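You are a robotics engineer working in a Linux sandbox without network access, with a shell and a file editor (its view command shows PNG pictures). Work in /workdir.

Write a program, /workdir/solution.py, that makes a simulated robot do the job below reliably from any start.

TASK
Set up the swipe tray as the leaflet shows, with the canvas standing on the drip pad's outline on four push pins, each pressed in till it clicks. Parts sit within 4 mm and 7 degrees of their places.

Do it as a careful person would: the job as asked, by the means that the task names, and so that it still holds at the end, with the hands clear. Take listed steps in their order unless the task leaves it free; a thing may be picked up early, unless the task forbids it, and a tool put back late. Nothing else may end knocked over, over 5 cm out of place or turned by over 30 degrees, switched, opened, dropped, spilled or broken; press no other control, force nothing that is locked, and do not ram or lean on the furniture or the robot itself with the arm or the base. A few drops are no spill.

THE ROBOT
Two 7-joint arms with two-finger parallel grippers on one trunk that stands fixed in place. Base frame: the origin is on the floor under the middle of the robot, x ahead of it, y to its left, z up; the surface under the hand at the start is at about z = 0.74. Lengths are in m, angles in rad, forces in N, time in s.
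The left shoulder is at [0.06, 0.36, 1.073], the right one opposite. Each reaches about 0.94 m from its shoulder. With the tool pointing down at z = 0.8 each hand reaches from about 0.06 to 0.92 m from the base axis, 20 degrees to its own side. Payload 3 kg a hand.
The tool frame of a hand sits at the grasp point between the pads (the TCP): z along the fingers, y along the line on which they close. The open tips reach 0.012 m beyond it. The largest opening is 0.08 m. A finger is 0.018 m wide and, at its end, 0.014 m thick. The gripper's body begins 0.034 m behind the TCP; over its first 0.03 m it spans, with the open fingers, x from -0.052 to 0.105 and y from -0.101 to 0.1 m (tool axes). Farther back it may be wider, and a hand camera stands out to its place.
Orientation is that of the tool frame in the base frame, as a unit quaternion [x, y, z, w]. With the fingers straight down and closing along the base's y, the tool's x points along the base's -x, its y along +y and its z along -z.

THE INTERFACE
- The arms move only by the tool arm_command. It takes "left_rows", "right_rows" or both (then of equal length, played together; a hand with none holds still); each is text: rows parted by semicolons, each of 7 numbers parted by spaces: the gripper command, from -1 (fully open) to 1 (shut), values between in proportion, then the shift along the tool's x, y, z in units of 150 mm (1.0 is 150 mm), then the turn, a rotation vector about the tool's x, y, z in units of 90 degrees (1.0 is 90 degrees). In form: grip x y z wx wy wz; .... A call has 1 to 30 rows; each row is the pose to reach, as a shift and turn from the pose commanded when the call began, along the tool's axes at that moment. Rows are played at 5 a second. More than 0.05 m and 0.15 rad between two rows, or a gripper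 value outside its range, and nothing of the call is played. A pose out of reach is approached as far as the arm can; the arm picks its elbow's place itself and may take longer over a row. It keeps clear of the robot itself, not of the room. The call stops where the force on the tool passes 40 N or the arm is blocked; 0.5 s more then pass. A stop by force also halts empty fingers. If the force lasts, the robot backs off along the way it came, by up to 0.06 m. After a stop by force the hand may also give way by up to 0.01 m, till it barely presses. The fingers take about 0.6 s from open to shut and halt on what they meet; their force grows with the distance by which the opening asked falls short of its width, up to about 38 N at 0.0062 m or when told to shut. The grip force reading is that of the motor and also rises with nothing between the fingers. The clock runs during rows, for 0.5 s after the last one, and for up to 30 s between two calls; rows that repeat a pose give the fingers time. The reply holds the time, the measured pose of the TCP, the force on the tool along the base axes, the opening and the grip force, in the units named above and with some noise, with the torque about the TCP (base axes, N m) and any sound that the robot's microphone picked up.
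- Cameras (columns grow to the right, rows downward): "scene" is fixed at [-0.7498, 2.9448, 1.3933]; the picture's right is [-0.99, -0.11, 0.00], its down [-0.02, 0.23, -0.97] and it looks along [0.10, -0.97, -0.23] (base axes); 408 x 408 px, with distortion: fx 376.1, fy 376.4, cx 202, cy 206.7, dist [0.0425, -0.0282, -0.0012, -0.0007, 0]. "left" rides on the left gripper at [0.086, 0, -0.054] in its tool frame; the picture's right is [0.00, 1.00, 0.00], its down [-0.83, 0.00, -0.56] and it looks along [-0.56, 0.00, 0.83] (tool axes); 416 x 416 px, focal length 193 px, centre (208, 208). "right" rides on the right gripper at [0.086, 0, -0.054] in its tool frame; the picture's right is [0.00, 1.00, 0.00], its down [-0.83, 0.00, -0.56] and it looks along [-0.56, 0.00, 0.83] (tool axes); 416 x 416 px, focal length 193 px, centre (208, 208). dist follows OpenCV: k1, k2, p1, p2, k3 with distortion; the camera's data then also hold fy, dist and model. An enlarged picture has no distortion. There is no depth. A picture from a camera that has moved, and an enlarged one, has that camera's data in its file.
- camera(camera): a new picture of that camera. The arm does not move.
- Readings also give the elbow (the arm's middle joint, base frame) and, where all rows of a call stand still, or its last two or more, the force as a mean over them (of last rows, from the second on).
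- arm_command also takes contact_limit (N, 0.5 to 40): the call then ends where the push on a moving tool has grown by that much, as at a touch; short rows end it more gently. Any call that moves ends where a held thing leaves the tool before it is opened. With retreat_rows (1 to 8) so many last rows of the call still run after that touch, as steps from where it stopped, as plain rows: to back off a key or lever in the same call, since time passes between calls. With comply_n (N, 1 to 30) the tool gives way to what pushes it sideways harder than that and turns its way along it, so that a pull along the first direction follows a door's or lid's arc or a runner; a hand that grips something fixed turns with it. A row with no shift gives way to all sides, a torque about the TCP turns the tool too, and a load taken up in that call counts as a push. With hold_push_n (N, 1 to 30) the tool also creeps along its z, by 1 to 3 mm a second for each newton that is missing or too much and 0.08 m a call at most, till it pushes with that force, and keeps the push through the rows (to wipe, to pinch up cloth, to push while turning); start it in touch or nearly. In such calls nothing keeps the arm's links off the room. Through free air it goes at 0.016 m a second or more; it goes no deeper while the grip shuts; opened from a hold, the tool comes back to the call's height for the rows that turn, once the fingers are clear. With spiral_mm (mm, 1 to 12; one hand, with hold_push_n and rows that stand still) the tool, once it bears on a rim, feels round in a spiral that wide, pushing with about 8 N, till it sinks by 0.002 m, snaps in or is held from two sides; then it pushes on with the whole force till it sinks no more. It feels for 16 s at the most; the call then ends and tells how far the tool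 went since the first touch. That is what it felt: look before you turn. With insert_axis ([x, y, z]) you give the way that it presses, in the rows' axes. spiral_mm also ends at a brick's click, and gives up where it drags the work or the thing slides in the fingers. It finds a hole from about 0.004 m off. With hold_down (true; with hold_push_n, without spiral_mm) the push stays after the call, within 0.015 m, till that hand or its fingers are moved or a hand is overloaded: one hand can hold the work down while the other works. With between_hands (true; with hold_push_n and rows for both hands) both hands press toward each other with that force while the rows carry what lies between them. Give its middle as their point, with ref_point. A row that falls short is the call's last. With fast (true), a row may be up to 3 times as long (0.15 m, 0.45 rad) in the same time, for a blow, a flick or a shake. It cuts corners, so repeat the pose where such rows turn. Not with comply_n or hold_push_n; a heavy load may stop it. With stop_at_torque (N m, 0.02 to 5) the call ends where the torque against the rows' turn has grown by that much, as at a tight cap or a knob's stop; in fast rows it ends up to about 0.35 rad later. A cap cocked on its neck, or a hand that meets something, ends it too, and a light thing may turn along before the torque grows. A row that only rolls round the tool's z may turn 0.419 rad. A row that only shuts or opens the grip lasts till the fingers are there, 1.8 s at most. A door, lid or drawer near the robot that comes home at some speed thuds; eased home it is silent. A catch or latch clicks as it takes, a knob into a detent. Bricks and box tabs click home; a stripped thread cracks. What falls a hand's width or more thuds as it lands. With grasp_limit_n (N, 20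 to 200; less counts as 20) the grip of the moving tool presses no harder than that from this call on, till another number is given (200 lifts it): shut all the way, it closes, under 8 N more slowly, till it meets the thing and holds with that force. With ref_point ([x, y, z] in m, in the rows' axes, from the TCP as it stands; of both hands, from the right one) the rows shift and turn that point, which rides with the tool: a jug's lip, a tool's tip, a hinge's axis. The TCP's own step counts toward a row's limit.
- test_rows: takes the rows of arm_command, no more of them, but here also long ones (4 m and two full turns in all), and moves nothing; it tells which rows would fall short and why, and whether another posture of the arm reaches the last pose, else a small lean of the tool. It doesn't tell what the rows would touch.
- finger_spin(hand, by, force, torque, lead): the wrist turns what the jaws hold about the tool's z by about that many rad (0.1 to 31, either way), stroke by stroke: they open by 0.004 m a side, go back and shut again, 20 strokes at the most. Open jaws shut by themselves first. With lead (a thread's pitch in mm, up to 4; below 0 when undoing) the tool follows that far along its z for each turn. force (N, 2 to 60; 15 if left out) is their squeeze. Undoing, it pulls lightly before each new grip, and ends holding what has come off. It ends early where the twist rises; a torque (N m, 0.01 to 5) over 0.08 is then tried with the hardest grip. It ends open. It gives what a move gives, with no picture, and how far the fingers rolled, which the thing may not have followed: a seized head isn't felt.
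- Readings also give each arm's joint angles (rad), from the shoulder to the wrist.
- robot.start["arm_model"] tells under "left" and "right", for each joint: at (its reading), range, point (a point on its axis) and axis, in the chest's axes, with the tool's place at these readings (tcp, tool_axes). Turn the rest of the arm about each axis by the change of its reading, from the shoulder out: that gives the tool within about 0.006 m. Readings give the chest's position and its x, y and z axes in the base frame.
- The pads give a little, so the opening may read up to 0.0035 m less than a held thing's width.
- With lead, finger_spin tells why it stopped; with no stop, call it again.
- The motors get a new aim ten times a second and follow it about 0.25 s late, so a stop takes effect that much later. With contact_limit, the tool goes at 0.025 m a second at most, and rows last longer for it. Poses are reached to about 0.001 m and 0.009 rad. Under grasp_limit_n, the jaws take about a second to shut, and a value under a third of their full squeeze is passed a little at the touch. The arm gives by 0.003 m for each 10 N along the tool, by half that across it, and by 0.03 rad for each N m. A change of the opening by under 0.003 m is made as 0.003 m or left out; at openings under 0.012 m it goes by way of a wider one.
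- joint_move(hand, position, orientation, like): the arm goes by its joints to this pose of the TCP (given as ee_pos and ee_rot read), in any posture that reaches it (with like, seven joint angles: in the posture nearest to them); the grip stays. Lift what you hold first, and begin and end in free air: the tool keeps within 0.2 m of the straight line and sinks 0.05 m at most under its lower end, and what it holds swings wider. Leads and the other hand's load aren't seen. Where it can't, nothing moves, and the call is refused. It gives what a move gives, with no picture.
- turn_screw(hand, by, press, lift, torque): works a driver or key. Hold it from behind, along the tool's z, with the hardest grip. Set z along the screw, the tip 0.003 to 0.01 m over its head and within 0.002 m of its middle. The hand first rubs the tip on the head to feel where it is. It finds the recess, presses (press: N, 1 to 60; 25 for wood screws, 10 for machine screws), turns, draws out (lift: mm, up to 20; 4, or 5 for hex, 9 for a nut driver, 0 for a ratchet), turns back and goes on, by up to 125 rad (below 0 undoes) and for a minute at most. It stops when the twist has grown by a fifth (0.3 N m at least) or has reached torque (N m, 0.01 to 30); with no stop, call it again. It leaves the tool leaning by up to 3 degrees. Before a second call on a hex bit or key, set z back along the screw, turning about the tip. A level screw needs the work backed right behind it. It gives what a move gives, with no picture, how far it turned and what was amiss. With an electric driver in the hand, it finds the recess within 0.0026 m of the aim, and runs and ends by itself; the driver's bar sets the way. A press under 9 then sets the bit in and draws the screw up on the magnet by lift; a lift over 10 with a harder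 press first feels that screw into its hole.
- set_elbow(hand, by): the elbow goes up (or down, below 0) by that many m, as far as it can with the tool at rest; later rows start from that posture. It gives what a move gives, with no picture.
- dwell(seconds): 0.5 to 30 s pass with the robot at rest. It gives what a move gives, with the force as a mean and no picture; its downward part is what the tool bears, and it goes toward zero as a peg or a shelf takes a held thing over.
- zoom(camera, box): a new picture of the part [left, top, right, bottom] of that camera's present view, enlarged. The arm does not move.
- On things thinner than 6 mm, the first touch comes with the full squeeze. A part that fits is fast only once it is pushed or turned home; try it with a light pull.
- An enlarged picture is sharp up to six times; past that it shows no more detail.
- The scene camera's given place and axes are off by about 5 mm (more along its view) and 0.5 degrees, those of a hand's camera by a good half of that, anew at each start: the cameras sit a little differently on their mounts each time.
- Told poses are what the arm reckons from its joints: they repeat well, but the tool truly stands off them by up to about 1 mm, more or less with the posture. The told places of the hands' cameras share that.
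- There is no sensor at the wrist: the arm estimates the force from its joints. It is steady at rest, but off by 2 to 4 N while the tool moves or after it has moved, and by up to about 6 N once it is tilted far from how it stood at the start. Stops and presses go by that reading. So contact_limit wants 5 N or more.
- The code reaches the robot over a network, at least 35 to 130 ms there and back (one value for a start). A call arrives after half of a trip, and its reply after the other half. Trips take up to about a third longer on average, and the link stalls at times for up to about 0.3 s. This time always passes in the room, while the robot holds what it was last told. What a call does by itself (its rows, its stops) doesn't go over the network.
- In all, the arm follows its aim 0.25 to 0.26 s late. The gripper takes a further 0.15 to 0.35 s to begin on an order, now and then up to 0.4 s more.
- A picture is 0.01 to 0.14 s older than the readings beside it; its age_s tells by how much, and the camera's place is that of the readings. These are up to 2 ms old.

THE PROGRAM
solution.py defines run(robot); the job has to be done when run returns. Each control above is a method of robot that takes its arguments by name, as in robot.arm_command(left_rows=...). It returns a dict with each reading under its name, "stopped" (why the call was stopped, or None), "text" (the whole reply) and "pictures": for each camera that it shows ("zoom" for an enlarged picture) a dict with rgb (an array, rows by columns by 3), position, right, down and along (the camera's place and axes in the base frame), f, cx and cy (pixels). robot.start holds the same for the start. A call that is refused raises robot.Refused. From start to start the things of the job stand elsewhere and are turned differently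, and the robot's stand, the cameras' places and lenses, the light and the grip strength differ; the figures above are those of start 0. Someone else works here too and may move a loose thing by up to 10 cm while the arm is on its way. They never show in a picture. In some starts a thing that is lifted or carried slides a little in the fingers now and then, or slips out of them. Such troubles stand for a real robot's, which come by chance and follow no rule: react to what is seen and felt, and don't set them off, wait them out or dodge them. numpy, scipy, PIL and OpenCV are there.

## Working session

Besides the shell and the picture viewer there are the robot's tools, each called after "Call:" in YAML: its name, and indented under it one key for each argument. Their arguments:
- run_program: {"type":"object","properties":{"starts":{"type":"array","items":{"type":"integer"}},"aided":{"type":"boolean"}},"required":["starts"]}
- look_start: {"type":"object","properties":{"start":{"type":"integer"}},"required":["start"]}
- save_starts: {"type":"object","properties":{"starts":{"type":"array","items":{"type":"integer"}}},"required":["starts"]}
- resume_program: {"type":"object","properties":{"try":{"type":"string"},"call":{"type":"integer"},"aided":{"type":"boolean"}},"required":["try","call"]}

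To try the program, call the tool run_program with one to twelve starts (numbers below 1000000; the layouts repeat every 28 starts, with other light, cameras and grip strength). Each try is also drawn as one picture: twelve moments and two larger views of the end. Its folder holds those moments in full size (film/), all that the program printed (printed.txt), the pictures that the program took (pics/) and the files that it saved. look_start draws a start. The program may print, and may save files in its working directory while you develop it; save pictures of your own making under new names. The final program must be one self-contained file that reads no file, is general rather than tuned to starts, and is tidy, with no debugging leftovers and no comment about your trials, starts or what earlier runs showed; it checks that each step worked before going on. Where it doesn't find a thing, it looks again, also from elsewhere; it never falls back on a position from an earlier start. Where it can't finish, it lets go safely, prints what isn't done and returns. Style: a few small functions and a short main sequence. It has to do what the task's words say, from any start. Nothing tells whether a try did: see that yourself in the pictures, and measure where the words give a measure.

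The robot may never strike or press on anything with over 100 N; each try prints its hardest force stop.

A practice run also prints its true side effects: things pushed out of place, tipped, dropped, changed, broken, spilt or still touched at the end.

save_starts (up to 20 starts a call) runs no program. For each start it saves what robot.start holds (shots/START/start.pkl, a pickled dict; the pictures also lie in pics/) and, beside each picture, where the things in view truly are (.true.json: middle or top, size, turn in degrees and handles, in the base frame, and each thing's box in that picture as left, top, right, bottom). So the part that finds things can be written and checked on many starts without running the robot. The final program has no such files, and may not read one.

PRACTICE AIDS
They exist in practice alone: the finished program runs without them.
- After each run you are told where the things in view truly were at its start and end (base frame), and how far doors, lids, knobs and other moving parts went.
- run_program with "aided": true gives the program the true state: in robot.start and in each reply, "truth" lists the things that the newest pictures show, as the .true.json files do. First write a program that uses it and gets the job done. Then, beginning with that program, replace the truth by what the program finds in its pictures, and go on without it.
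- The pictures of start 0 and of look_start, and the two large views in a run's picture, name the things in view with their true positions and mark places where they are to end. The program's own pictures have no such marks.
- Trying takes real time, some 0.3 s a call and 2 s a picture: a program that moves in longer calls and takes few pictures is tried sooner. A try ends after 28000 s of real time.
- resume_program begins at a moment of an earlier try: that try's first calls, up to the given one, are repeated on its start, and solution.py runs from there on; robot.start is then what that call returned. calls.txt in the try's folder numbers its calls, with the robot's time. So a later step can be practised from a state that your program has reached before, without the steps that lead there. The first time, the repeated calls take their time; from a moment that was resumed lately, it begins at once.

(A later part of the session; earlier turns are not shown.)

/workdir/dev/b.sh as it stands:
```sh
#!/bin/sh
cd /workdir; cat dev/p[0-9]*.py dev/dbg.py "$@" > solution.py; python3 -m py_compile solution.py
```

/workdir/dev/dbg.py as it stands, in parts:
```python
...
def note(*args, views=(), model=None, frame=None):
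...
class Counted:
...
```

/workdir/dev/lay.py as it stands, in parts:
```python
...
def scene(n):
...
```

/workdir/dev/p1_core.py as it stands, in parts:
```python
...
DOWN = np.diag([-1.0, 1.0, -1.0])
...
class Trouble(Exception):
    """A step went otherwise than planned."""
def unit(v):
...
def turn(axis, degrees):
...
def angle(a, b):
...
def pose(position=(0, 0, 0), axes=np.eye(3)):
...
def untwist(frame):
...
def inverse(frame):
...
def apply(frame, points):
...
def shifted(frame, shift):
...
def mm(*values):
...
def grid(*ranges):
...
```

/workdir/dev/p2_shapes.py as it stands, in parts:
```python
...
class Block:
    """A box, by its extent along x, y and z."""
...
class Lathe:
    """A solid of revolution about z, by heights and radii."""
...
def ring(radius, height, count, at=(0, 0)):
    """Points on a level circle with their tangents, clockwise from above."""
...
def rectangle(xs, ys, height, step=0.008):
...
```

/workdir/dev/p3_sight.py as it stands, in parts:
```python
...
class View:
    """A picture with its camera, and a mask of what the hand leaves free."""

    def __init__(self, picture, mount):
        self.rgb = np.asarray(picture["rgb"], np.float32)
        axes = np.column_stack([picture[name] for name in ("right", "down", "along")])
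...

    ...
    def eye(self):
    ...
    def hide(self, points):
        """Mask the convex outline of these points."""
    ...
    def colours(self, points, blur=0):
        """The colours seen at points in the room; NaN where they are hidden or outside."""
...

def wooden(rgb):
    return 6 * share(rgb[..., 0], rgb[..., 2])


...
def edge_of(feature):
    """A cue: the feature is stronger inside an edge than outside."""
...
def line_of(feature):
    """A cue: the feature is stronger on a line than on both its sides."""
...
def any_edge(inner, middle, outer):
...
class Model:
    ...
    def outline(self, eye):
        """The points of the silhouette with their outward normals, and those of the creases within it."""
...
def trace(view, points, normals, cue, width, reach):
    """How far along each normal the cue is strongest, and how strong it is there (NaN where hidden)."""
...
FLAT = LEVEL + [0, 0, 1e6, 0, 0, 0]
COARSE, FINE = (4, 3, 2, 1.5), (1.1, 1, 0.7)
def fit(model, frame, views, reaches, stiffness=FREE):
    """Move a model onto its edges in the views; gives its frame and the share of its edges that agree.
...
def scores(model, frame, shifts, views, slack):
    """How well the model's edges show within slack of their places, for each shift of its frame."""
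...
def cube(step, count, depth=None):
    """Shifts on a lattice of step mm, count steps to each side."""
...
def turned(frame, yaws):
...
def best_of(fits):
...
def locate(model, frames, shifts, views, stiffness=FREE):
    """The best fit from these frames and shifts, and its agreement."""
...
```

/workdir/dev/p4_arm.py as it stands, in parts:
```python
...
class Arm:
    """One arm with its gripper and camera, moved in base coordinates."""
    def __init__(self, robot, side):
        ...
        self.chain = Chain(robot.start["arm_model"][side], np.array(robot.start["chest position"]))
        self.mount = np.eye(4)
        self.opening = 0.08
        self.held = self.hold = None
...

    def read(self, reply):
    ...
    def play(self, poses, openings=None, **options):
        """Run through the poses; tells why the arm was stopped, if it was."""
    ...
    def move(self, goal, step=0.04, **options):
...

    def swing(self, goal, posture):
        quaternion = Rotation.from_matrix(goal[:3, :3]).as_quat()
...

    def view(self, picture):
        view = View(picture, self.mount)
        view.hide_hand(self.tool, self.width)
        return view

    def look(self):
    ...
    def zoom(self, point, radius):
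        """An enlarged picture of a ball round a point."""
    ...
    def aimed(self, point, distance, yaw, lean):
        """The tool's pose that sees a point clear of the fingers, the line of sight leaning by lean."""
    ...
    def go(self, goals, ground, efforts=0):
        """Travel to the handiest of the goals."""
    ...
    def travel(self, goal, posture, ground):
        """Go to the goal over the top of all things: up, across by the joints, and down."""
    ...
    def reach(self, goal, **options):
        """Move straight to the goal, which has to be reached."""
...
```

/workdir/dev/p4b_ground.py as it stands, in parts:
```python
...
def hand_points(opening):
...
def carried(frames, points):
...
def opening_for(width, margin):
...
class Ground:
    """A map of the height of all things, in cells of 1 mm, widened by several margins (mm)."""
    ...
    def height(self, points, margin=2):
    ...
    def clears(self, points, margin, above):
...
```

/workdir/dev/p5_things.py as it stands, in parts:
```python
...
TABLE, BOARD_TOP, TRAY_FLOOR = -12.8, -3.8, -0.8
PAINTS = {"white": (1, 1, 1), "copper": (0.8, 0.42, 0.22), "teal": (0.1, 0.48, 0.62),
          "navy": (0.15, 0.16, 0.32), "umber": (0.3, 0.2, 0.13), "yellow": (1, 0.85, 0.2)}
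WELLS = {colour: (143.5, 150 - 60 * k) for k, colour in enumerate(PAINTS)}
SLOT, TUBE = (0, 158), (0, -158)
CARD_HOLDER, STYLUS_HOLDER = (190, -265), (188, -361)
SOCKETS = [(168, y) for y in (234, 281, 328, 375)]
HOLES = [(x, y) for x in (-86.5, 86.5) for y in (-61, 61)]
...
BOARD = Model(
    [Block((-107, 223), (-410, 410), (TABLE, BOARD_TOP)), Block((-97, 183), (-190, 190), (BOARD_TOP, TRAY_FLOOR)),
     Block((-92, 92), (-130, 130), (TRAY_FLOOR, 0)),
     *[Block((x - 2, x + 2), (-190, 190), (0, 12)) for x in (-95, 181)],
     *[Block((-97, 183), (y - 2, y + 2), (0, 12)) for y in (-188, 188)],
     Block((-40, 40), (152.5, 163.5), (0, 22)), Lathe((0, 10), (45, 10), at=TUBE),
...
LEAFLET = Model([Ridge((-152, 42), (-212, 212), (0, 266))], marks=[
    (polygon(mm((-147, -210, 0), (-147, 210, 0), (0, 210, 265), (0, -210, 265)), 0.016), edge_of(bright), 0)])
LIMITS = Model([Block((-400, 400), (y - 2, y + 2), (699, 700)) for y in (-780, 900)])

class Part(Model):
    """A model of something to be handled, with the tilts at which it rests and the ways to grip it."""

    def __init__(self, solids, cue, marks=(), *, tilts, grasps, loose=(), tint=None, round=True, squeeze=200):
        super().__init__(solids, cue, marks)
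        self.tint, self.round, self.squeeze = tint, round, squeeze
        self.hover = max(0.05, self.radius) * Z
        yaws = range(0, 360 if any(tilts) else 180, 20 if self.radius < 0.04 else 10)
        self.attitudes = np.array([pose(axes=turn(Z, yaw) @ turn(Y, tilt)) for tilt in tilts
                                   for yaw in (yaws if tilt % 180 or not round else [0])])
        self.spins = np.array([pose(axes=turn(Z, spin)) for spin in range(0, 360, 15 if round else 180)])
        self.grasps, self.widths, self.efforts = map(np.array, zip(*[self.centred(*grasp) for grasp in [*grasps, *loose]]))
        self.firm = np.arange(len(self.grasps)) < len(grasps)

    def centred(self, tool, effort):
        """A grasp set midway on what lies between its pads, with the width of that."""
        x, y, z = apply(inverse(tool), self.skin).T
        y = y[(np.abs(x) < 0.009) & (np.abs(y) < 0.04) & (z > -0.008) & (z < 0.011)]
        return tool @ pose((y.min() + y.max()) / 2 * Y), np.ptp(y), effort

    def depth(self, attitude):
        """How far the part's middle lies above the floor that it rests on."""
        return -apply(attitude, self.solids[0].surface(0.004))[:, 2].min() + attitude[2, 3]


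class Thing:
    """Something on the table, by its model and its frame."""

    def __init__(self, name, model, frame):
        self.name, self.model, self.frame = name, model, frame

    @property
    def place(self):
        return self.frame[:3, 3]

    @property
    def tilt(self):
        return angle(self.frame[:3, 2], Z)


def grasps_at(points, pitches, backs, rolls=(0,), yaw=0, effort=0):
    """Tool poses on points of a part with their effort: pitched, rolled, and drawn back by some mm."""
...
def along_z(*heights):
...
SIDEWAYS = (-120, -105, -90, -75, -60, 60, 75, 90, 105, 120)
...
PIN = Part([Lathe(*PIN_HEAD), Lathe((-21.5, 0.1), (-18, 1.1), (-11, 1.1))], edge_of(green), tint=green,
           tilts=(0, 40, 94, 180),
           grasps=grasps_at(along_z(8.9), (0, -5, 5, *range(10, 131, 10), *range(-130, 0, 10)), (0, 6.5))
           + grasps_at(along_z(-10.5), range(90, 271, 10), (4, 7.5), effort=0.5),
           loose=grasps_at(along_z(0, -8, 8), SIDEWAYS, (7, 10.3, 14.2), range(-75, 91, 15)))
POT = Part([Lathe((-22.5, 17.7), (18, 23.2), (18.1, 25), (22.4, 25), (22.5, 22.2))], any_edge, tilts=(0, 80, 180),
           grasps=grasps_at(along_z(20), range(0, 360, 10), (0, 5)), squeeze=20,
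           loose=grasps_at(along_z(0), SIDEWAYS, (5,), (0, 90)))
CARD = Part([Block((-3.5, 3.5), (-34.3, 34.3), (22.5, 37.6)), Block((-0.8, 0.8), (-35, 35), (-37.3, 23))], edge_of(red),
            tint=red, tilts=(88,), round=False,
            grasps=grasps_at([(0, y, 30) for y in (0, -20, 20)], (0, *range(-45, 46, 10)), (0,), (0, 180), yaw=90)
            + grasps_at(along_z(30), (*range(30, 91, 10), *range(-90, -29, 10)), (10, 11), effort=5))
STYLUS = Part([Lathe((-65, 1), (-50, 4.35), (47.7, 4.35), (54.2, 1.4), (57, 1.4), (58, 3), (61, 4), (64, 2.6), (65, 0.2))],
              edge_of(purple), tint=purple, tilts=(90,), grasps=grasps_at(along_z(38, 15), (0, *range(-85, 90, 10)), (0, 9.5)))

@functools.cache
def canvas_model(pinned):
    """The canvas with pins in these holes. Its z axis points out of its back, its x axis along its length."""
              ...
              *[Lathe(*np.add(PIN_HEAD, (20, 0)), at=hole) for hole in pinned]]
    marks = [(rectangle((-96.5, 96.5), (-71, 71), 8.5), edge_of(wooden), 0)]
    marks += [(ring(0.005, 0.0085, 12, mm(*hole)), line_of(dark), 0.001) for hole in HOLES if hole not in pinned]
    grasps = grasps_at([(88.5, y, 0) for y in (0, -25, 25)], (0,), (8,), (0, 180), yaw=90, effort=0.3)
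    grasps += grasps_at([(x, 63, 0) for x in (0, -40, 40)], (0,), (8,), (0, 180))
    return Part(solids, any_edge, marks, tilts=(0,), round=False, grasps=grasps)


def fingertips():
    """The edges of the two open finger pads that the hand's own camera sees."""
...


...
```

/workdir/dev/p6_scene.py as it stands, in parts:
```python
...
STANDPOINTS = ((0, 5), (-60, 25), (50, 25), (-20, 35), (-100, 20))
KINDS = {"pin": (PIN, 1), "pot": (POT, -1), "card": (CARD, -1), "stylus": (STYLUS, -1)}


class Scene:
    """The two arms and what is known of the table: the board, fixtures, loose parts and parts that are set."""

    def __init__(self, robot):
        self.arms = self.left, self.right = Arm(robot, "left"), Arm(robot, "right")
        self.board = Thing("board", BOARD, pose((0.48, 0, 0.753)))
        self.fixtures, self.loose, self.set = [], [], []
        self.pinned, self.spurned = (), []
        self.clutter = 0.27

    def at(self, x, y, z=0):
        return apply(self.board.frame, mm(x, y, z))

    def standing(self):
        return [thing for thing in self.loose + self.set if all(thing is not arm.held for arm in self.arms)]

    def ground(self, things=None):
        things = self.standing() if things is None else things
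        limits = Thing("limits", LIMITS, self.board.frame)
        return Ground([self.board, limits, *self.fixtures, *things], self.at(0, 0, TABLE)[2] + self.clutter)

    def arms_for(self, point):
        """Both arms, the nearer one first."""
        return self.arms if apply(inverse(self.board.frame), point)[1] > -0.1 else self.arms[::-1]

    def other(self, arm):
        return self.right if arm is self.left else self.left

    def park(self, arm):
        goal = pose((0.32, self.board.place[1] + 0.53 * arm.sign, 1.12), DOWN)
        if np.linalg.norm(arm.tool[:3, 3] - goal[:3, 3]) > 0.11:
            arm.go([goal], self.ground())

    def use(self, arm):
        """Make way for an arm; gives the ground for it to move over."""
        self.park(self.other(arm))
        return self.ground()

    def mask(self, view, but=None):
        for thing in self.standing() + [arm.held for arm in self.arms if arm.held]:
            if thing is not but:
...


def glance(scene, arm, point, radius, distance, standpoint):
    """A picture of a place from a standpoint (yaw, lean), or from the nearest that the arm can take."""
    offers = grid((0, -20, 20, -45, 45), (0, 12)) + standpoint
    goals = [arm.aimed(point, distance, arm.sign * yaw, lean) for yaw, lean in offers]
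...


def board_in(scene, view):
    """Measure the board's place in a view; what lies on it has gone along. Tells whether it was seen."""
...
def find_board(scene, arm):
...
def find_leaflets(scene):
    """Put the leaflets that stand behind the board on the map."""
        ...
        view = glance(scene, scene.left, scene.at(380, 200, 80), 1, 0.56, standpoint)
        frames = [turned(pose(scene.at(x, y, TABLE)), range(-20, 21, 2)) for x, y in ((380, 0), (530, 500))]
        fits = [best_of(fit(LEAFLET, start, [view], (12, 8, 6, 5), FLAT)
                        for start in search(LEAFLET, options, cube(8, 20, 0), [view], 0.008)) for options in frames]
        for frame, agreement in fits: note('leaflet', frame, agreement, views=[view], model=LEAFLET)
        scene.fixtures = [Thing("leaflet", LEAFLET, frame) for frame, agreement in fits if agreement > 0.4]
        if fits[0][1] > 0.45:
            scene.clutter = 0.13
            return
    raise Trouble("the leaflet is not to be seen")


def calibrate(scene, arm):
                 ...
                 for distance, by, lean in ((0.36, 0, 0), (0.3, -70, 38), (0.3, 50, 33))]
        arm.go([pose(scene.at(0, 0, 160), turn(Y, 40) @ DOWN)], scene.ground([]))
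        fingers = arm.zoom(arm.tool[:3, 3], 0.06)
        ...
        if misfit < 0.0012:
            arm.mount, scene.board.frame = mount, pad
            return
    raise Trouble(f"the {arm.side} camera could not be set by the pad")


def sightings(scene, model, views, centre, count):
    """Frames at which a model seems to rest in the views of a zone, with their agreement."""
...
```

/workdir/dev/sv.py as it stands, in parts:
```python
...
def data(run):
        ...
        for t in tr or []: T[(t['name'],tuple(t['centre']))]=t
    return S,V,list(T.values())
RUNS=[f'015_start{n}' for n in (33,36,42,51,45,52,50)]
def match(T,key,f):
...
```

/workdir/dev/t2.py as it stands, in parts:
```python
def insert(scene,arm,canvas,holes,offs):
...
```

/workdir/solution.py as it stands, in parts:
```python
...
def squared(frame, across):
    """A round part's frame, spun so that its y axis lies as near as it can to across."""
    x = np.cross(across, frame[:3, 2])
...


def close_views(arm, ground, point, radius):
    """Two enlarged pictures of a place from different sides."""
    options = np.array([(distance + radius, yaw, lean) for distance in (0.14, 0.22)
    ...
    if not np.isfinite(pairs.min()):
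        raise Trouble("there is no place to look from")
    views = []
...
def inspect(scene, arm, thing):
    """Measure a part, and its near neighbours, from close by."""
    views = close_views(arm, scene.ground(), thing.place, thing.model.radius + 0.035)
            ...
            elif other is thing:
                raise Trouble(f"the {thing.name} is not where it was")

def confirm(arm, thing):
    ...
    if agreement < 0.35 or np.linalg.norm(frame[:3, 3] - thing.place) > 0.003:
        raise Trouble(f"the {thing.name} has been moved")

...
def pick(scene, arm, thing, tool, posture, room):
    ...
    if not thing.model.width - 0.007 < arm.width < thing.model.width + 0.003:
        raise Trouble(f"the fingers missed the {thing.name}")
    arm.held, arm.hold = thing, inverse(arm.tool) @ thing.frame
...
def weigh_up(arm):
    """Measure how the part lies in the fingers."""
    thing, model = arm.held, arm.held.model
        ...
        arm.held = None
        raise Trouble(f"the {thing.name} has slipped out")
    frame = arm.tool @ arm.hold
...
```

```bash
cd /workdir; python3 - <<'E'
p='/workdir/dev/p3_sight.py'; s=open(p).read()
s=s.replace('''def wooden(rgb):''','''def painted(paint):
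    """A feature: how much a colour is like this paint, in light or in shade."""
    def likeness(rgb):
        shade = np.clip(rgb @ paint / np.dot(paint, paint), 0.6, 1.3)[..., None] * paint
        return np.exp(-np.sum((rgb - shade) ** 2, -1) / np.sum(shade ** 2, -1) / (0.03 + np.std(paint) / np.mean(paint) / 3) ** 2)
    return likeness


def wooden(rgb):''')
s=s.replace('''    def __init__(self, picture, mount):
        self.rgb = np.asarray(picture["rgb"], np.float32)''','''    def __init__(self, picture, mount, balance=1):
        self.rgb = np.asarray(picture["rgb"] * balance, np.float32)''')
open(p,'w').write(s)
p='/workdir/dev/p4_arm.py'; s=open(p).read()
s=s.replace("        self.mount = np.eye(4)\n","        self.mount, self.balance = np.eye(4), 1\n")
s=s.replace("view = View(picture, self.mount)\n","view = View(picture, self.mount, self.balance)\n")
open(p,'w').write(s)
p='/workdir/dev/p5_things.py'; s=open(p).read()
i=s.index('PAINTS = '); j=s.index('WELLS = ')
s=s[:i]+'''PAINTS = {"white": (200, 200, 200), "copper": (168, 95, 51), "teal": (20, 90, 114),
          "navy": (48, 55, 80), "umber": (60, 42, 29), "yellow": (195, 172, 18)}
'''+s[j:]
i=s.index('POT = Part'); j=s.index('CARD = Part')
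s=s[:i]+s[j:]
s=s.replace('''@functools.cache
def canvas_model''','''def pot_model(paint):
    tint = painted(np.array(paint, np.float32))
    def cue(inner, middle, outer):
        return np.maximum(tint(inner) - tint(outer), 0.3 * any_edge(inner, middle, outer))
    return Part([Lathe((-22.5, 17.7), (18, 23.2), (18.1, 25), (22.4, 25), (22.5, 22.2))], cue,
                [(ring(0.0236, 0.0224, 30), line_of(bright), 0.0025)], tint=tint, tilts=(0, 80, 180), squeeze=20,
                grasps=grasps_at(along_z(20), range(0, 360, 10), (0, 5)), loose=grasps_at(along_z(0), SIDEWAYS, (5,), (0, 90)))


POTS = {colour: pot_model(paint) for colour, paint in PAINTS.items()}


@functools.cache
def canvas_model''')
open(p,'w').write(s)
p='/workdir/dev/p6_scene.py'; s=open(p).read()
s=s.replace('KINDS = {"pin": (PIN, 1), "pot": (POT, -1), "card": (CARD, -1), "stylus": (STYLUS, -1)}\n','')
s=s.replace("((380, 0), (530, 500))","((430, 0), (580, 480))").replace("cube(8, 20, 0), [view], 0.008)) for","cube(8, 18, 0), [view], 0.008)) for")
s=s.replace("agreement > 0.4]","agreement > 0.5]").replace("fits[0][1] > 0.45","fits[0][1] > 0.6")
s=s.replace('''            arm.mount, scene.board.frame = mount, pad
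''','''            arm.mount, scene.board.frame = mount, pad
            white = np.nanmedian([view.colours(apply(pad, cube(20, 3, 0))) for view in views], (0, 1))
            arm.balance = white.mean() / white
''')
i=s.index('def sightings')
s=s[:i]+'''def sightings(scene, model, views, centre):
    """The frames at which a model seems to rest in the views of a zone with their scores, the best first."""
    floor, slack = scene.ground([]), max(0.003, model.radius / 14)
    depths = [model.depth(attitude) for attitude in model.attitudes]
    spots = centre + cube(1200 * slack, int(0.22 / slack), 0)
    spots[:, 2] = floor.height(spots) - scene.clutter
    tints = [model.tint(view.colours(spots + np.mean(depths) * Z, 1.5)) for view in views]
    weights = np.sort(np.nan_to_num(tints), 0)[-2:].mean(0) * (np.sort(np.nan_to_num(tints), 0)[-2] > 0.2)
    weights *= spots[:, 2] < scene.at(0, 0, 20)[2]
    spots, weights = spots[weights > 0], weights[weights > 0]
    tiles = np.round((spots - centre)[:, :2] / (36 * slack)) @ [1, 100]
    found = []
    for tile, (attitude, depth) in itertools.product(np.unique(tiles), zip(model.attitudes, depths)):
        places = spots[tiles == tile] + depth * Z
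        table = scores(model, shifted(attitude, places.mean(0)), places - places.mean(0), views, slack)
        table *= np.sqrt(weights[tiles == tile])
        found += [(shifted(attitude, places[k]), table[k]) for k in np.argsort(-table)[:30]]
    peaks = []
    for frame, score in sorted(found, key=lambda entry: -entry[1]):
        if all(np.linalg.norm(frame[:3, 3] - other[:3, 3]) > 1.05 * model.radius for other, _ in peaks):
            peaks.append((frame, score))
    return peaks
'''
open(p,'w').write(s)
p='/workdir/dev/p5_things.py'; s=open(p).read()
s=s.replace("tilts=(0,), round=False, grasps=grasps)","tint=painted(np.float32((200, 200, 200))), tilts=(0,), round=False, grasps=grasps)")
open(p,'w').write(s)
p='/workdir/dev/sv.py'; s=open(p).read()
s=s.replace("    T={}\n","""    for side in ('left','right'):
        if side in V:
            w=np.nanmedian(np.concatenate([v.colours(apply(S.board.frame,cube(20,3,0))) for v in V[side]]),0)
            for v in V[side]: v.rgb=(v.rgb*(w.mean()/w)).astype(np.float32); v.blurred={}
    T={}
""")
s=s.replace("    return S,V,list(T.values())","""    t=[t for t in T.values() if 'leaflet' in t['name']][0]
    S.fixtures=[Thing('l',LEAFLET,pose([*t['centre'][:2],0.74],turn(Z,t['yaw']+90))@pose(mm(55,0,0))),Thing('m',LEAFLET,pose(S.at(599,522,TABLE)))]
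    return S,V,list(T.values())""")
open(p,'w').write(s)
E
cat > /tmp/s1.py <<'E'
import sys; sys.path.insert(0,'/workdir')
from dev.sv import *
for r in RUNS[int(sys.argv[1])::2]:
    S,V,T=data(r)
    for side,key,m,n in [('left','pin',PIN,6),('left','canvas',canvas_model(()),2)]+[('right',c,POTS[c],3 if c=='white' else 2) for c in POTS]:
        if side not in V: continue
        for v in V[side]:
            for f in S.fixtures: v.hide(apply(f.frame,LEAFLET.hull))
        t=time.time(); out=sightings(S,m,V[side],S.at(75,300 if side=='left' else -300))[:n]
        print(r[-2:],key,'%.0fs'%(time.time()-t),' | '.join('%.2f %.0f/%.0f'%(a,*match(T,key,f)[1:]) for f,a in out))
E
export OMP_NUM_THREADS=1 OPENBLAS_NUM_THREADS=1; python3 /tmp/s1.py 0 > /tmp/o0 & python3 /tmp/s1.py 1 > /tmp/o1; wait; cat /tmp/o0 /tmp/o1 | sort -k2,2 -s
```

```text
33 canvas 10s 0.32 2/0 | 0.19 200/0
42 canvas 9s 0.33 7/0 | 0.20 192/0
45 canvas 9s 0.31 7/0 | 0.20 178/0
50 canvas 8s 0.26 3/0 | 0.19 218/0
36 canvas 10s 0.23 45/0 | 0.19 215/0
51 canvas 9s 0.32 5/0 | 0.20 166/0
52 canvas 9s 0.34 2/0 | 0.21 285/0
33 copper 2s 0.65 2/180 | 0.37 152/80
42 copper 1s 0.65 2/180 | 0.43 142/80
45 copper 2s 0.68 3/180 | 0.33 145/80
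36 copper 1s 0.68 3/180 | 0.36 170/80
51 copper 2s 0.66 1/180 | 0.39 180/80
52 copper 2s 0.66 5/180 | 0.33 184/80
33 navy 0s 0.44 12/180
42 navy 1s 0.45 3/180 | 0.22 323/80
45 navy 0s 0.32 15/180 | 0.13 223/180
36 navy 0s 0.46 1/180
51 navy 0s 0.49 1/180
52 navy 0s 0.37 6/180
33 pin 1s 0.83 1/0 | 0.80 2/0 | 0.79 2/-26 | 0.67 9/0 | 0.18 15/0
42 pin 1s 0.95 2/0 | 0.74 2/0 | 0.69 9/0 | 0.65 1/0
45 pin 2s 0.97 3/0 | 0.83 2/0 | 0.62 1/0 | 0.60 5/0 | 0.21 21/-54
50 pin 1s 0.95 3/0 | 0.81 1/0 | 0.66 8/0 | 0.64 9/0 | 0.32 13/-140
36 pin 1s 0.93 1/0 | 0.88 2/-26 | 0.64 1/0 | 0.58 1/0
51 pin 1s 0.85 2/-26 | 0.84 3/1 | 0.69 3/0 | 0.64 9/0
52 pin 1s 0.97 3/0 | 0.81 3/0 | 0.79 1/0 | 0.62 3/0
33 teal 0s 0.65 1/180
42 teal 0s 0.55 11/0 | 0.19 27/0
45 teal 0s 0.66 1/180
36 teal 0s 0.64 1/180
51 teal 1s 0.63 1/180
52 teal 0s 0.63 4/180
33 umber 1s 0.63 5/180 | 0.26 123/180
42 umber 1s 0.60 2/180 | 0.39 325/80
45 umber 1s 0.59 7/100 | 0.38 183/100
36 umber 1s 0.62 4/180 | 0.31 194/180
51 umber 1s 0.62 9/0 | 0.33 331/100
52 umber 1s 0.57 6/100 | 0.33 263/100
33 white 12s 0.51 5/0 | 0.44 388/100 | 0.42 440/100
42 white 9s 0.54 6/180 | 0.47 164/80 | 0.44 305/180
45 white 5s 0.55 1/0 | 0.46 281/100 | 0.44 372/100
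36 white 7s 0.60 9/180 | 0.44 175/180 | 0.43 95/180
51 white 9s 0.66 9/180 | 0.51 170/180 | 0.44 230/180
52 white 5s 0.59 10/180 | 0.43 171/180 | 0.43 178/180
33 yellow 1s 0.61 4/180 | 0.27 156/180
42 yellow 1s 0.64 4/180 | 0.27 93/180
45 yellow 1s 0.60 2/180 | 0.29 149/180
36 yellow 1s 0.68 1/100 | 0.28 172/100
51 yellow 1s 0.60 4/180 | 0.27 128/180
52 yellow 1s 0.60 2/180 | 0.28 110/180
```

```bash
cd /workdir; python3 - <<'E'
p='/workdir/dev/p5_things.py'; s=open(p).read()
s=s.replace('''    marks = [(rectangle((-96.5, 96.5), (-71, 71), 8.5), edge_of(wooden), 0)]
''','''    marks = [(rectangle((-96.5, 96.5), (-71, 71), 8.5), edge_of(wooden), 0),
             (rectangle((-75.5, 75.5), (-50, 50), 8.5, 0.004), edge_of(bluish), 0)]
''')
s=s.replace('''cue,
                [(ring(0.0236, 0.0224, 30), line_of(bright), 0.0025)], tint''','''cue,
                tint''')
open(p,'w').write(s)
E
export OMP_NUM_THREADS=1 OPENBLAS_NUM_THREADS=1; python3 /tmp/s1.py 0 > /tmp/o0 & python3 /tmp/s1.py 1 > /tmp/o1; wait; cat /tmp/o0 /tmp/o1 | grep -v pin | sort -k2,2 -s | awk '{if($2!=k){printf "\n%s: ",$2;k=$2}; printf "%s %s (%s); ",$4,$5,$7}'
python3 - <<'E'
from dev.vw import *
print()
for n in (2,7):
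  o=pickle.load(open(f'runs/012_start{n}/o.pkl','rb'))
  for side in ('left','right'):
    s=o[side]; P=s['pad']; w=np.nanmedian([mk(v).colours(apply(P,cube(20,3,0))) for v in s['cal'][:3]],(0,1))
    for c in s['close']:
        t=c[0] if isinstance(c,(list,tuple)) else c
        if n==2 and side=='left' and c is s['close'][0]: print(type(c),[type(x) for x in c])
E
```

```text
canvas: 0.41 2/0 (0.20); 0.41 7/0 (0.20); 0.40 7/0 (0.21); 0.31 3/0 (0.21); 0.24 51/0 (0.20); 0.39 6/0 (0.19); 0.42 2/0 (0.20); 
copper: 0.65 2/180 (0.38); 0.65 2/180 (0.45); 0.71 3/0 (0.36); 0.68 3/180 (0.36); 0.67 4/0 (0.39); 0.66 5/180 (0.35); 
navy: 0.47 12/0 (); 0.54 3/0 (0.22); 0.39 15/80 (0.19); 0.51 3/0 (); 0.56 3/0 (); 0.37 6/180 (); 
teal: 0.65 1/180 (); 0.55 11/0 (0.20); 0.66 1/180 (); 0.64 1/180 (); 0.67 4/0 (); 0.63 4/180 (); 
umber: 0.66 5/0 (0.33); 0.65 2/0 (0.39); 0.61 5/0 (0.42); 0.69 4/0 (0.36); 0.62 9/0 (0.39); 0.64 7/0 (0.40); 
white: 0.64 3/0 (0.55); 0.85 2/0 (0.52); 0.55 1/0 (0.51); 0.74 1/0 (0.52); 0.80 2/0 (0.51); 0.72 2/0 (0.54); 
yellow: 0.63 4/0 (0.29); 0.67 4/0 (0.28); 0.67 3/0 (0.31); 0.70 1/0 (0.29); 0.66 2/0 (0.30); 0.61 4/0 (0.29); 
<class 'tuple'> [<class 'dict'>, <class 'list'>]
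```

```bash
cd /workdir; python3 - <<'E'
p='/workdir/dev/p5_things.py'; s=open(p).read()
s=s.replace("tint=painted(np.float32((200, 200, 200))), tilts","tint=lambda rgb: 1 - np.abs(wooden(rgb)), tilts")
open(p,'w').write(s)
E
cat > /tmp/s2.py <<'E'
import sys; sys.path.insert(0,'/workdir')
from dev.sv import *
n=(2,7)[int(sys.argv[1])]
o=pickle.load(open(f'runs/012_start{n}/o.pkl','rb'))
for side in ('left','right'):
    s=o[side]; P=s['pad']; w=np.nanmedian([mk(v).colours(apply(P,cube(20,3,0))) for v in s['cal'][:3]],(0,1))
    for t,vs in s['close']:
        vs=[mk(v) for v in vs]
        for v in vs: v.rgb=(v.rgb*(w.mean()/w)).astype(np.float32)
        nm=t['name']; m=PIN if 'pin' in nm else POTS[nm.split()[0]] if 'pot' in nm else canvas_model(()) if 'canvas' in nm else None
        if m is None: continue
        c=np.array(t['centre'])+[0.007,-0.008,0.003]; t0=time.time()
        frames=[shifted(a,c) for a in m.attitudes] if m.round else [pose(c,turn(Z,t['yaw']+d)) for d in (-9,-6,-3,0,3)]
        f,a=locate(m,frames,cube(3,4,2),vs)
        wrong=locate(m,[g for g in frames if abs(angle(g[:3,2],Z)-t['tilt'])>30],cube(3,4,2),vs)[1] if m.round else 0
        print(n,nm[:9],t['tilt'],'%.2f (%.2f) %.1f/%.1f %.0fs'%(a,wrong,*match([t],'pin' if m is PIN else nm,f)[1:],time.time()-t0))
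for r in ('015_start36','015_start50')[int(sys.argv[1]):][:1]:
    S,V,T=data(r); print([(round(a,2),round(match(T,'canvas',f)[1])) for f,a in sightings(S,canvas_model(()),V['left'],S.at(75,300))[:2]])
E
export OMP_NUM_THREADS=1 OPENBLAS_NUM_THREADS=1; python3 /tmp/s2.py 0 > /tmp/o0 & python3 /tmp/s2.py 1 > /tmp/o1; wait; cat /tmp/o0 /tmp/o1
```

```text
2 small bla 0 0.74 (0.00) 0.6/0.1 4s
2 giant pus 94 0.75 (0.36) 1.0/0.0 2s
2 giant pus 94 0.63 (0.34) 1.0/-0.7 2s
2 giant pus 94 0.78 (0.38) 0.7/0.2 2s
2 giant pus 94 0.75 (0.40) 0.9/0.1 2s
2 white pai 0 0.69 (0.29) 0.3/0.2 2s
7 small bla 0 0.73 (0.00) 0.4/0.1 4s
7 giant pus 94 0.74 (0.40) 0.8/-0.0 2s
7 giant pus 94 0.74 (0.37) 0.6/-0.2 2s
7 giant pus 94 0.70 (0.37) 1.1/-0.2 2s
7 giant pus 180 0.75 (0.42) 0.8/-0.3 2s
7 white pai 80 0.62 (0.30) 1.5/-0.6 2s
7 navy pain 0 0.80 (0.31) 0.6/0.1 2s
7 umber pai 80 0.54 (0.36) 0.9/-0.5 2s
7 yellow pa 80 0.57 (0.38) 0.8/-0.0 2s
[(np.float64(0.41), 3), (np.float64(0.23), 150)]Traceback (most recent call last):
  File "/tmp/s2.py", line 14, in <module>
    f,a=locate(m,frames,cube(3,4,2),vs)
        ~~~~~~^^^^^^^^^^^^^^^^^^^^^^^^^
  File "/workdir/dev/p3_sight.py", line 263, in locate
    fits = sorted((fit(model, start, views, COARSE + FINE, stiffness) for start in starts), key=lambda found: -found[1])
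  File "/workdir/dev/p3_sight.py", line 263, in <genexpr>
    fits = sorted((fit(model, start, views, COARSE + FINE, stiffness) for start in starts), key=lambda found: -found[1])
                   ~~~^^^^^^^^^^^^^^^^^^^^^^^^^^^^^^^^^^^^^^^^^^^^^^^
  File "/workdir/dev/p3_sight.py", line 203, in fit
    rows, offsets, weights = joined(*found)
    ^^^^^^^^^^^^^^^^^^^^^^
ValueError: not enough values to unpack (expected 3, got 0)
```

```bash
cd /workdir; python3 - <<'E'
p='/workdir/dev/p5_things.py'; s=open(p).read()
i=s.index('class Part(Model):'); j=s.index('def fingertips')
s=s[:i]+'''class Part(Model):
    """A model of something to be handled.

    It rests on a level floor at its tilts, the handiest first, or stands at its perches on the board.
    Its loose grasps only serve to get it out of a tight place."""

    def __init__(self, solids, cue, marks=(), *, tint, tilts, grasps, loose=(), perches=(), round=True, squeeze=200):
        super().__init__(solids, cue, marks)
        self.tint, self.tilts, self.perches, self.round, self.squeeze = tint, tilts, perches, round, squeeze
        self.hover = max(0.05, self.radius) * Z
        self.attitudes = np.concatenate([self.resting(tilt, 20 if self.radius < 0.04 else 10) for tilt in tilts])
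        self.spins = np.array(turned(np.eye(4), range(0, 360, 15) if round else [0]))
        self.grasps, self.widths, self.efforts = map(np.array, zip(*[self.centred(*grasp) for grasp in [*grasps, *loose]]))
        self.firm = np.arange(len(self.grasps)) < len(grasps)

    def resting(self, tilt, step):
        """The part's frames at rest on the origin with that tilt, in every direction."""
        axes = turn(Y, tilt)
        frame = pose(-np.min(self.skin @ axes[2]) * Z, axes)
        return np.array(turned(frame, [0] if self.round and tilt % 180 == 0 else range(0, 360, step)))

    def centred(self, tool, effort):
        """A grasp set midway on what lies between its pads, with the width of that."""
        x, y, z = apply(inverse(tool), self.skin).T
        y = y[(np.abs(x) < 0.009) & (np.abs(y) < 0.04) & (z > -0.008) & (z < 0.011)]
        return tool @ pose((y.min() + y.max()) / 2 * Y), np.ptp(y), effort


class Thing:
    """Something on the table, by its model and its frame."""

    def __init__(self, name, model, frame):
        self.name, self.model, self.frame = name, model, frame

    @property
    def place(self):
        return self.frame[:3, 3]

    @property
    def tilt(self):
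        return angle(self.frame[:3, 2], Z)


def grasps_at(points, pitches, backs, rolls=(0,), yaw=0, effort=0):
    """Tool poses on points of a part with their effort: pitched, rolled, and drawn back by some mm."""
    return [(pose(mm(*point), turn(Z, yaw) @ turn(Y, pitch) @ DOWN @ turn(Z, roll)) @ pose(mm(0, 0, -back)),
             effort + (back / 12) ** 2 + (back / 11) ** 6)
            for point, pitch, back, roll in itertools.product(points, pitches, backs, rolls)]


def along_z(*heights):
    return [(0, 0, height) for height in heights]


SIDEWAYS = (-120, -105, -90, -75, -60, 60, 75, 90, 105, 120)
PIN_HEAD = ((-11.5, 12.35), (-9.65, 12.35), (-6, 6), (3.5, 6), (7.4, 11.05), (10.35, 11.05), (11.5, 0.2))
PIN = Part([Lathe(*PIN_HEAD), Lathe((-21.5, 0.1), (-18, 1.1), (-11, 1.1))], edge_of(green), tint=green,
           tilts=(41, 94, 180), perches=[pose(mm(*socket, 20.5)) for socket in SOCKETS],
           grasps=grasps_at(along_z(8.9), (0, -5, 5, *range(10, 131, 10), *range(-130, 0, 10)), (0, 6.5))
           + grasps_at(along_z(-10.5), range(90, 271, 10), (4, 7.5), effort=0.5),
           loose=grasps_at(along_z(0, -8, 8), SIDEWAYS, (7, 10.3, 14.2), range(-75, 91, 15)))
CARD = Part([Block((-3.5, 3.5), (-34.3, 34.3), (22.5, 37.6)), Block((-0.8, 0.8), (-35, 35), (-37.3, 23))],
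            edge_of(red), tint=red, tilts=(88,), perches=[pose(mm(*CARD_HOLDER, 34))], round=False,
            grasps=grasps_at([(0, y, 30) for y in (0, -20, 20)], (0, *range(-45, 46, 10)), (0,), (0, 180), yaw=90)
            + grasps_at(along_z(30), (*range(30, 91, 10), *range(-90, -29, 10)), (10, 11), (0, 180), effort=5))
STYLUS = Part([Lathe((-65, 1), (-50, 4.35), (47.7, 4.35), (54.2, 1.4), (57, 1.4), (58, 3), (61, 4), (64, 2.6), (65, 0.2))],
              edge_of(purple), tint=purple, tilts=(90,), perches=[pose(mm(*STYLUS_HOLDER, 61.2))],
              grasps=grasps_at(along_z(35, 15), (0, *range(-85, 90, 10)), (0, 9.5)))


def pot_model(paint):
    tint = painted(np.float32(paint))

    def cue(inner, middle, outer):
        return np.maximum(tint(inner) - tint(outer), 0.3 * any_edge(inner, middle, outer))

    return Part([Lathe((-22.5, 17.7), (18, 23.2), (18.1, 25), (22.4, 25), (22.5, 22.2))], cue, tint=tint,
                tilts=(0, 80, 180), squeeze=20, grasps=grasps_at(along_z(20), range(0, 360, 10), (0, 5)),
                loose=grasps_at(along_z(0), SIDEWAYS, (5,), (0, 90)))


POTS = {f"{colour} pot": pot_model(paint) for colour, paint in PAINTS.items()}


@functools.cache
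def canvas_model(pinned):
    """The canvas with pins in these holes. Its z axis points out of its back, its x axis along its length."""
    solids = [*[Block((-101.5, 101.5), ys, (-8.5, 8.5)) for ys in ((-76, -50), (50, 76))],
              *[Block(xs, (-76, 76), (-8.5, 8.5)) for xs in ((-101.5, -75.5), (75.5, 101.5))],
              Block((-101, 101), (-75.5, 75.5), (-8.4, -6.5)),
              *[Lathe(*np.add(PIN_HEAD, (20, 0)), at=hole) for hole in pinned]]
    marks = [(rectangle((-96.5, 96.5), (-71, 71), 8.5), edge_of(wooden), 0),
             (rectangle((-75.5, 75.5), (-50, 50), 8.5, 0.004), edge_of(bluish), 0),
             *[(ring(0.005, 0.0085, 12, mm(*hole)), line_of(dark), 0.001) for hole in HOLES if hole not in pinned]]
    grasps = grasps_at(grid((-88.5, 88.5), (0, -20, 20), (0,)), (0,), (8,), (0, 180), yaw=90, effort=0.3)
    grasps += grasps_at(grid((0, -40, 40), (-63, 63), (0,)), (0,), (8,), (0, 180))
    return Part(solids, any_edge, marks, tint=lambda rgb: 1 - np.abs(wooden(rgb)), round=False, grasps=grasps,
                tilts=(0, 180) if len(pinned) == len(HOLES) else (0,))


'''+s[j:]
open(p,'w').write(s)

p='/workdir/dev/p6_scene.py'; s=open(p).read()
i=s.index('def sightings')
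s=s[:i]+'''def sightings(scene, model, views, centre):
    """The frames at which a model seems to rest in the views of a zone, with their scores."""
    slack = max(0.003, model.radius / 14)
    spots = centre + cube(1200 * slack, int(0.22 / slack), 0)
    spots[:, 2] = scene.ground([]).height(spots) - scene.clutter * 0
    middle = np.mean(model.attitudes[:, 2, 3]) * Z
    tints = np.sort(np.nan_to_num([model.tint(view.colours(spots + middle, 1.5)) for view in views]), 0)[-2:]
    x, y, z = apply(inverse(scene.board.frame), spots).T
    keep = (tints[0] > 0.2) & (z < 0.02)
    weights = np.sqrt(tints.mean(0)[keep]) * np.where((np.abs(y) < 0.19) & (x > 0.1) & (x < 0.18), 0.7, 1)[keep]
    spots = spots[keep]
    tiles = np.round((spots - centre)[:, :2] / (36 * slack)) @ [1, 100]
    found = []
    for tile, attitude in itertools.product(np.unique(tiles), model.attitudes):
        places = spots[tiles == tile]
        table = scores(model, shifted(attitude, places.mean(0)), places - places.mean(0), views, slack)
        table *= weights[tiles == tile]
        found += [(shifted(attitude, places[k]), table[k]) for k in np.argsort(-table)[:30]]
    for perch in model.perches:
        frame = scene.board.frame @ perch
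        found.append((frame, scores(model, frame, cube(1.5, 1), views, slack).max() + 0.05))
    return found


def distinct(scene, model, found):
    """The best sighting of each place, the best first; places that have disappointed count less."""
    found = [(frame, score * 0.8 ** sum(np.linalg.norm(frame[:3, 3] - place) < 0.02 for place in scene.empty))
             for frame, score in found]
    peaks = []
    for frame, score in sorted(found, key=lambda entry: -entry[1]):
        if score > 0.2 and all(np.linalg.norm(frame[:3, 3] - other[:3, 3]) > 1.05 * model.radius for other, _ in peaks):
            peaks.append((frame, score))
    return peaks


def survey(scene):
    """Find the board and all loose parts: each on its own side first, and the doubtful ones everywhere."""
    scene.loose = [arm.held for arm in scene.arms if arm.held]
    scene.clutter = max(scene.clutter, 0.13)
    find_board(scene, scene.left)
    find_leaflets(scene)
    wanted = [(name, model, count, y) for name, model, count, y in scene.inventory() if count > 0]
    found = {name: [] for name, *_ in wanted}
    views = {}
    for attempt, (name, model, count, y) in itertools.product(range(4), wanted):
        peaks = distinct(scene, model, found[name])[:count]
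        if len(peaks) == count and peaks[-1][1] > (0.3 if name == "canvas" else 0.5) - 0.08 * attempt:
            continue
        zone = (y, 0, -y, y)[attempt] if y or attempt == 0 else (0, 300, -300, 0)[attempt]
        key = zone, attempt == 3
        if key not in views:
            arm = scene.right if zone < 0 else scene.left
            views[key] = [scene.mask(glance(scene, arm, scene.at(75, zone), 0.3, 0.46, standpoint))
                          for standpoint in STANDPOINTS[2 * key[1]:][:3]]
            note('survey', zone, scene.board.frame, views=views[key])
        found[name] += sightings(scene, model, views[key], scene.at(75, zone))
    for name, model, count, _ in wanted:
        peaks = distinct(scene, model, found[name])
        note('found', name, *itertools.chain(*peaks[:count + 1]))
        scene.loose += [Thing(name, model, frame) for frame, _ in peaks[:count]]
    scene.clutter = 0
'''
s=s.replace(" - scene.clutter * 0","").replace("scene.ground([]).height(spots)","scene.floor().height(spots)")
i=s.index('class Scene'); j=s.index('def glance')
s=s[:i]+'''class Scene:
    """The two arms and what is known of the table: the board, the leaflets, loose parts and parts that are set."""

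    def __init__(self, robot):
        self.arms = self.left, self.right = Arm(robot, "left"), Arm(robot, "right")
        self.board = Thing("board", BOARD, pose((0.48, 0, 0.753)))
        self.leaflets, self.loose, self.set = [], [], []
        self.pinned, self.unclicked = (), []
        self.empty, self.spurned = [], []
        self.clutter = 0.27

    def inventory(self):
        """What is still to be found: its name, model, number and the side where it is likely to lie."""
        parts = [("pin", PIN, len(HOLES) - len(self.pinned), 300), ("canvas", canvas_model(self.pinned), 1, 300),
                 *[(name, model, 1, -300) for name, model in {**POTS, "card": CARD, "stylus": STYLUS}.items()]]
        return [(name, model, count - len(self.named(name)), y) for name, model, count, y in parts]

    def named(self, name):
        return [thing for thing in self.loose + self.set if thing.name == name]

    def find(self, name):
        if not self.named(name):
            raise Trouble(f"the {name} is not to be found")
        return self.named(name)[0]

    def at(self, x, y, z=0):
        return apply(self.board.frame, mm(x, y, z))

    def holder(self, thing):
        return next((arm for arm in self.arms if arm.held is thing), None)

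    def standing(self):
        return [thing for thing in self.loose + self.set if not self.holder(thing)]

    def floor(self, things=(), clutter=0):
        limits = Thing("limits", LIMITS, self.board.frame)
        return Ground([self.board, limits, *self.leaflets, *things], self.at(0, 0, TABLE)[2] + clutter)

    def ground(self):
        """The map of all things, raised to the clutter's height while they are not known."""
        return self.floor(self.standing(), self.clutter)

    def arms_for(self, thing):
        """Both arms, the nearer one first."""
        return self.arms if apply(inverse(self.board.frame), thing.place)[1] > -0.12 else self.arms[::-1]

    def park(self, arm):
        place = np.array([0.32, self.board.place[1] + 0.53 * arm.sign, 1.12])
        if np.linalg.norm(arm.tool[:3, 3] - place) > 0.11:
            arm.go(turned(pose(place, DOWN), (0, -45, 45)), self.ground())

    def use(self, arm):
        """Make way for an arm; gives the ground for it to move over."""
        self.park(self.right if arm is self.left else self.left)
        return self.ground()

    def mask(self, view):
        """Hide in a view all things whose place is known."""
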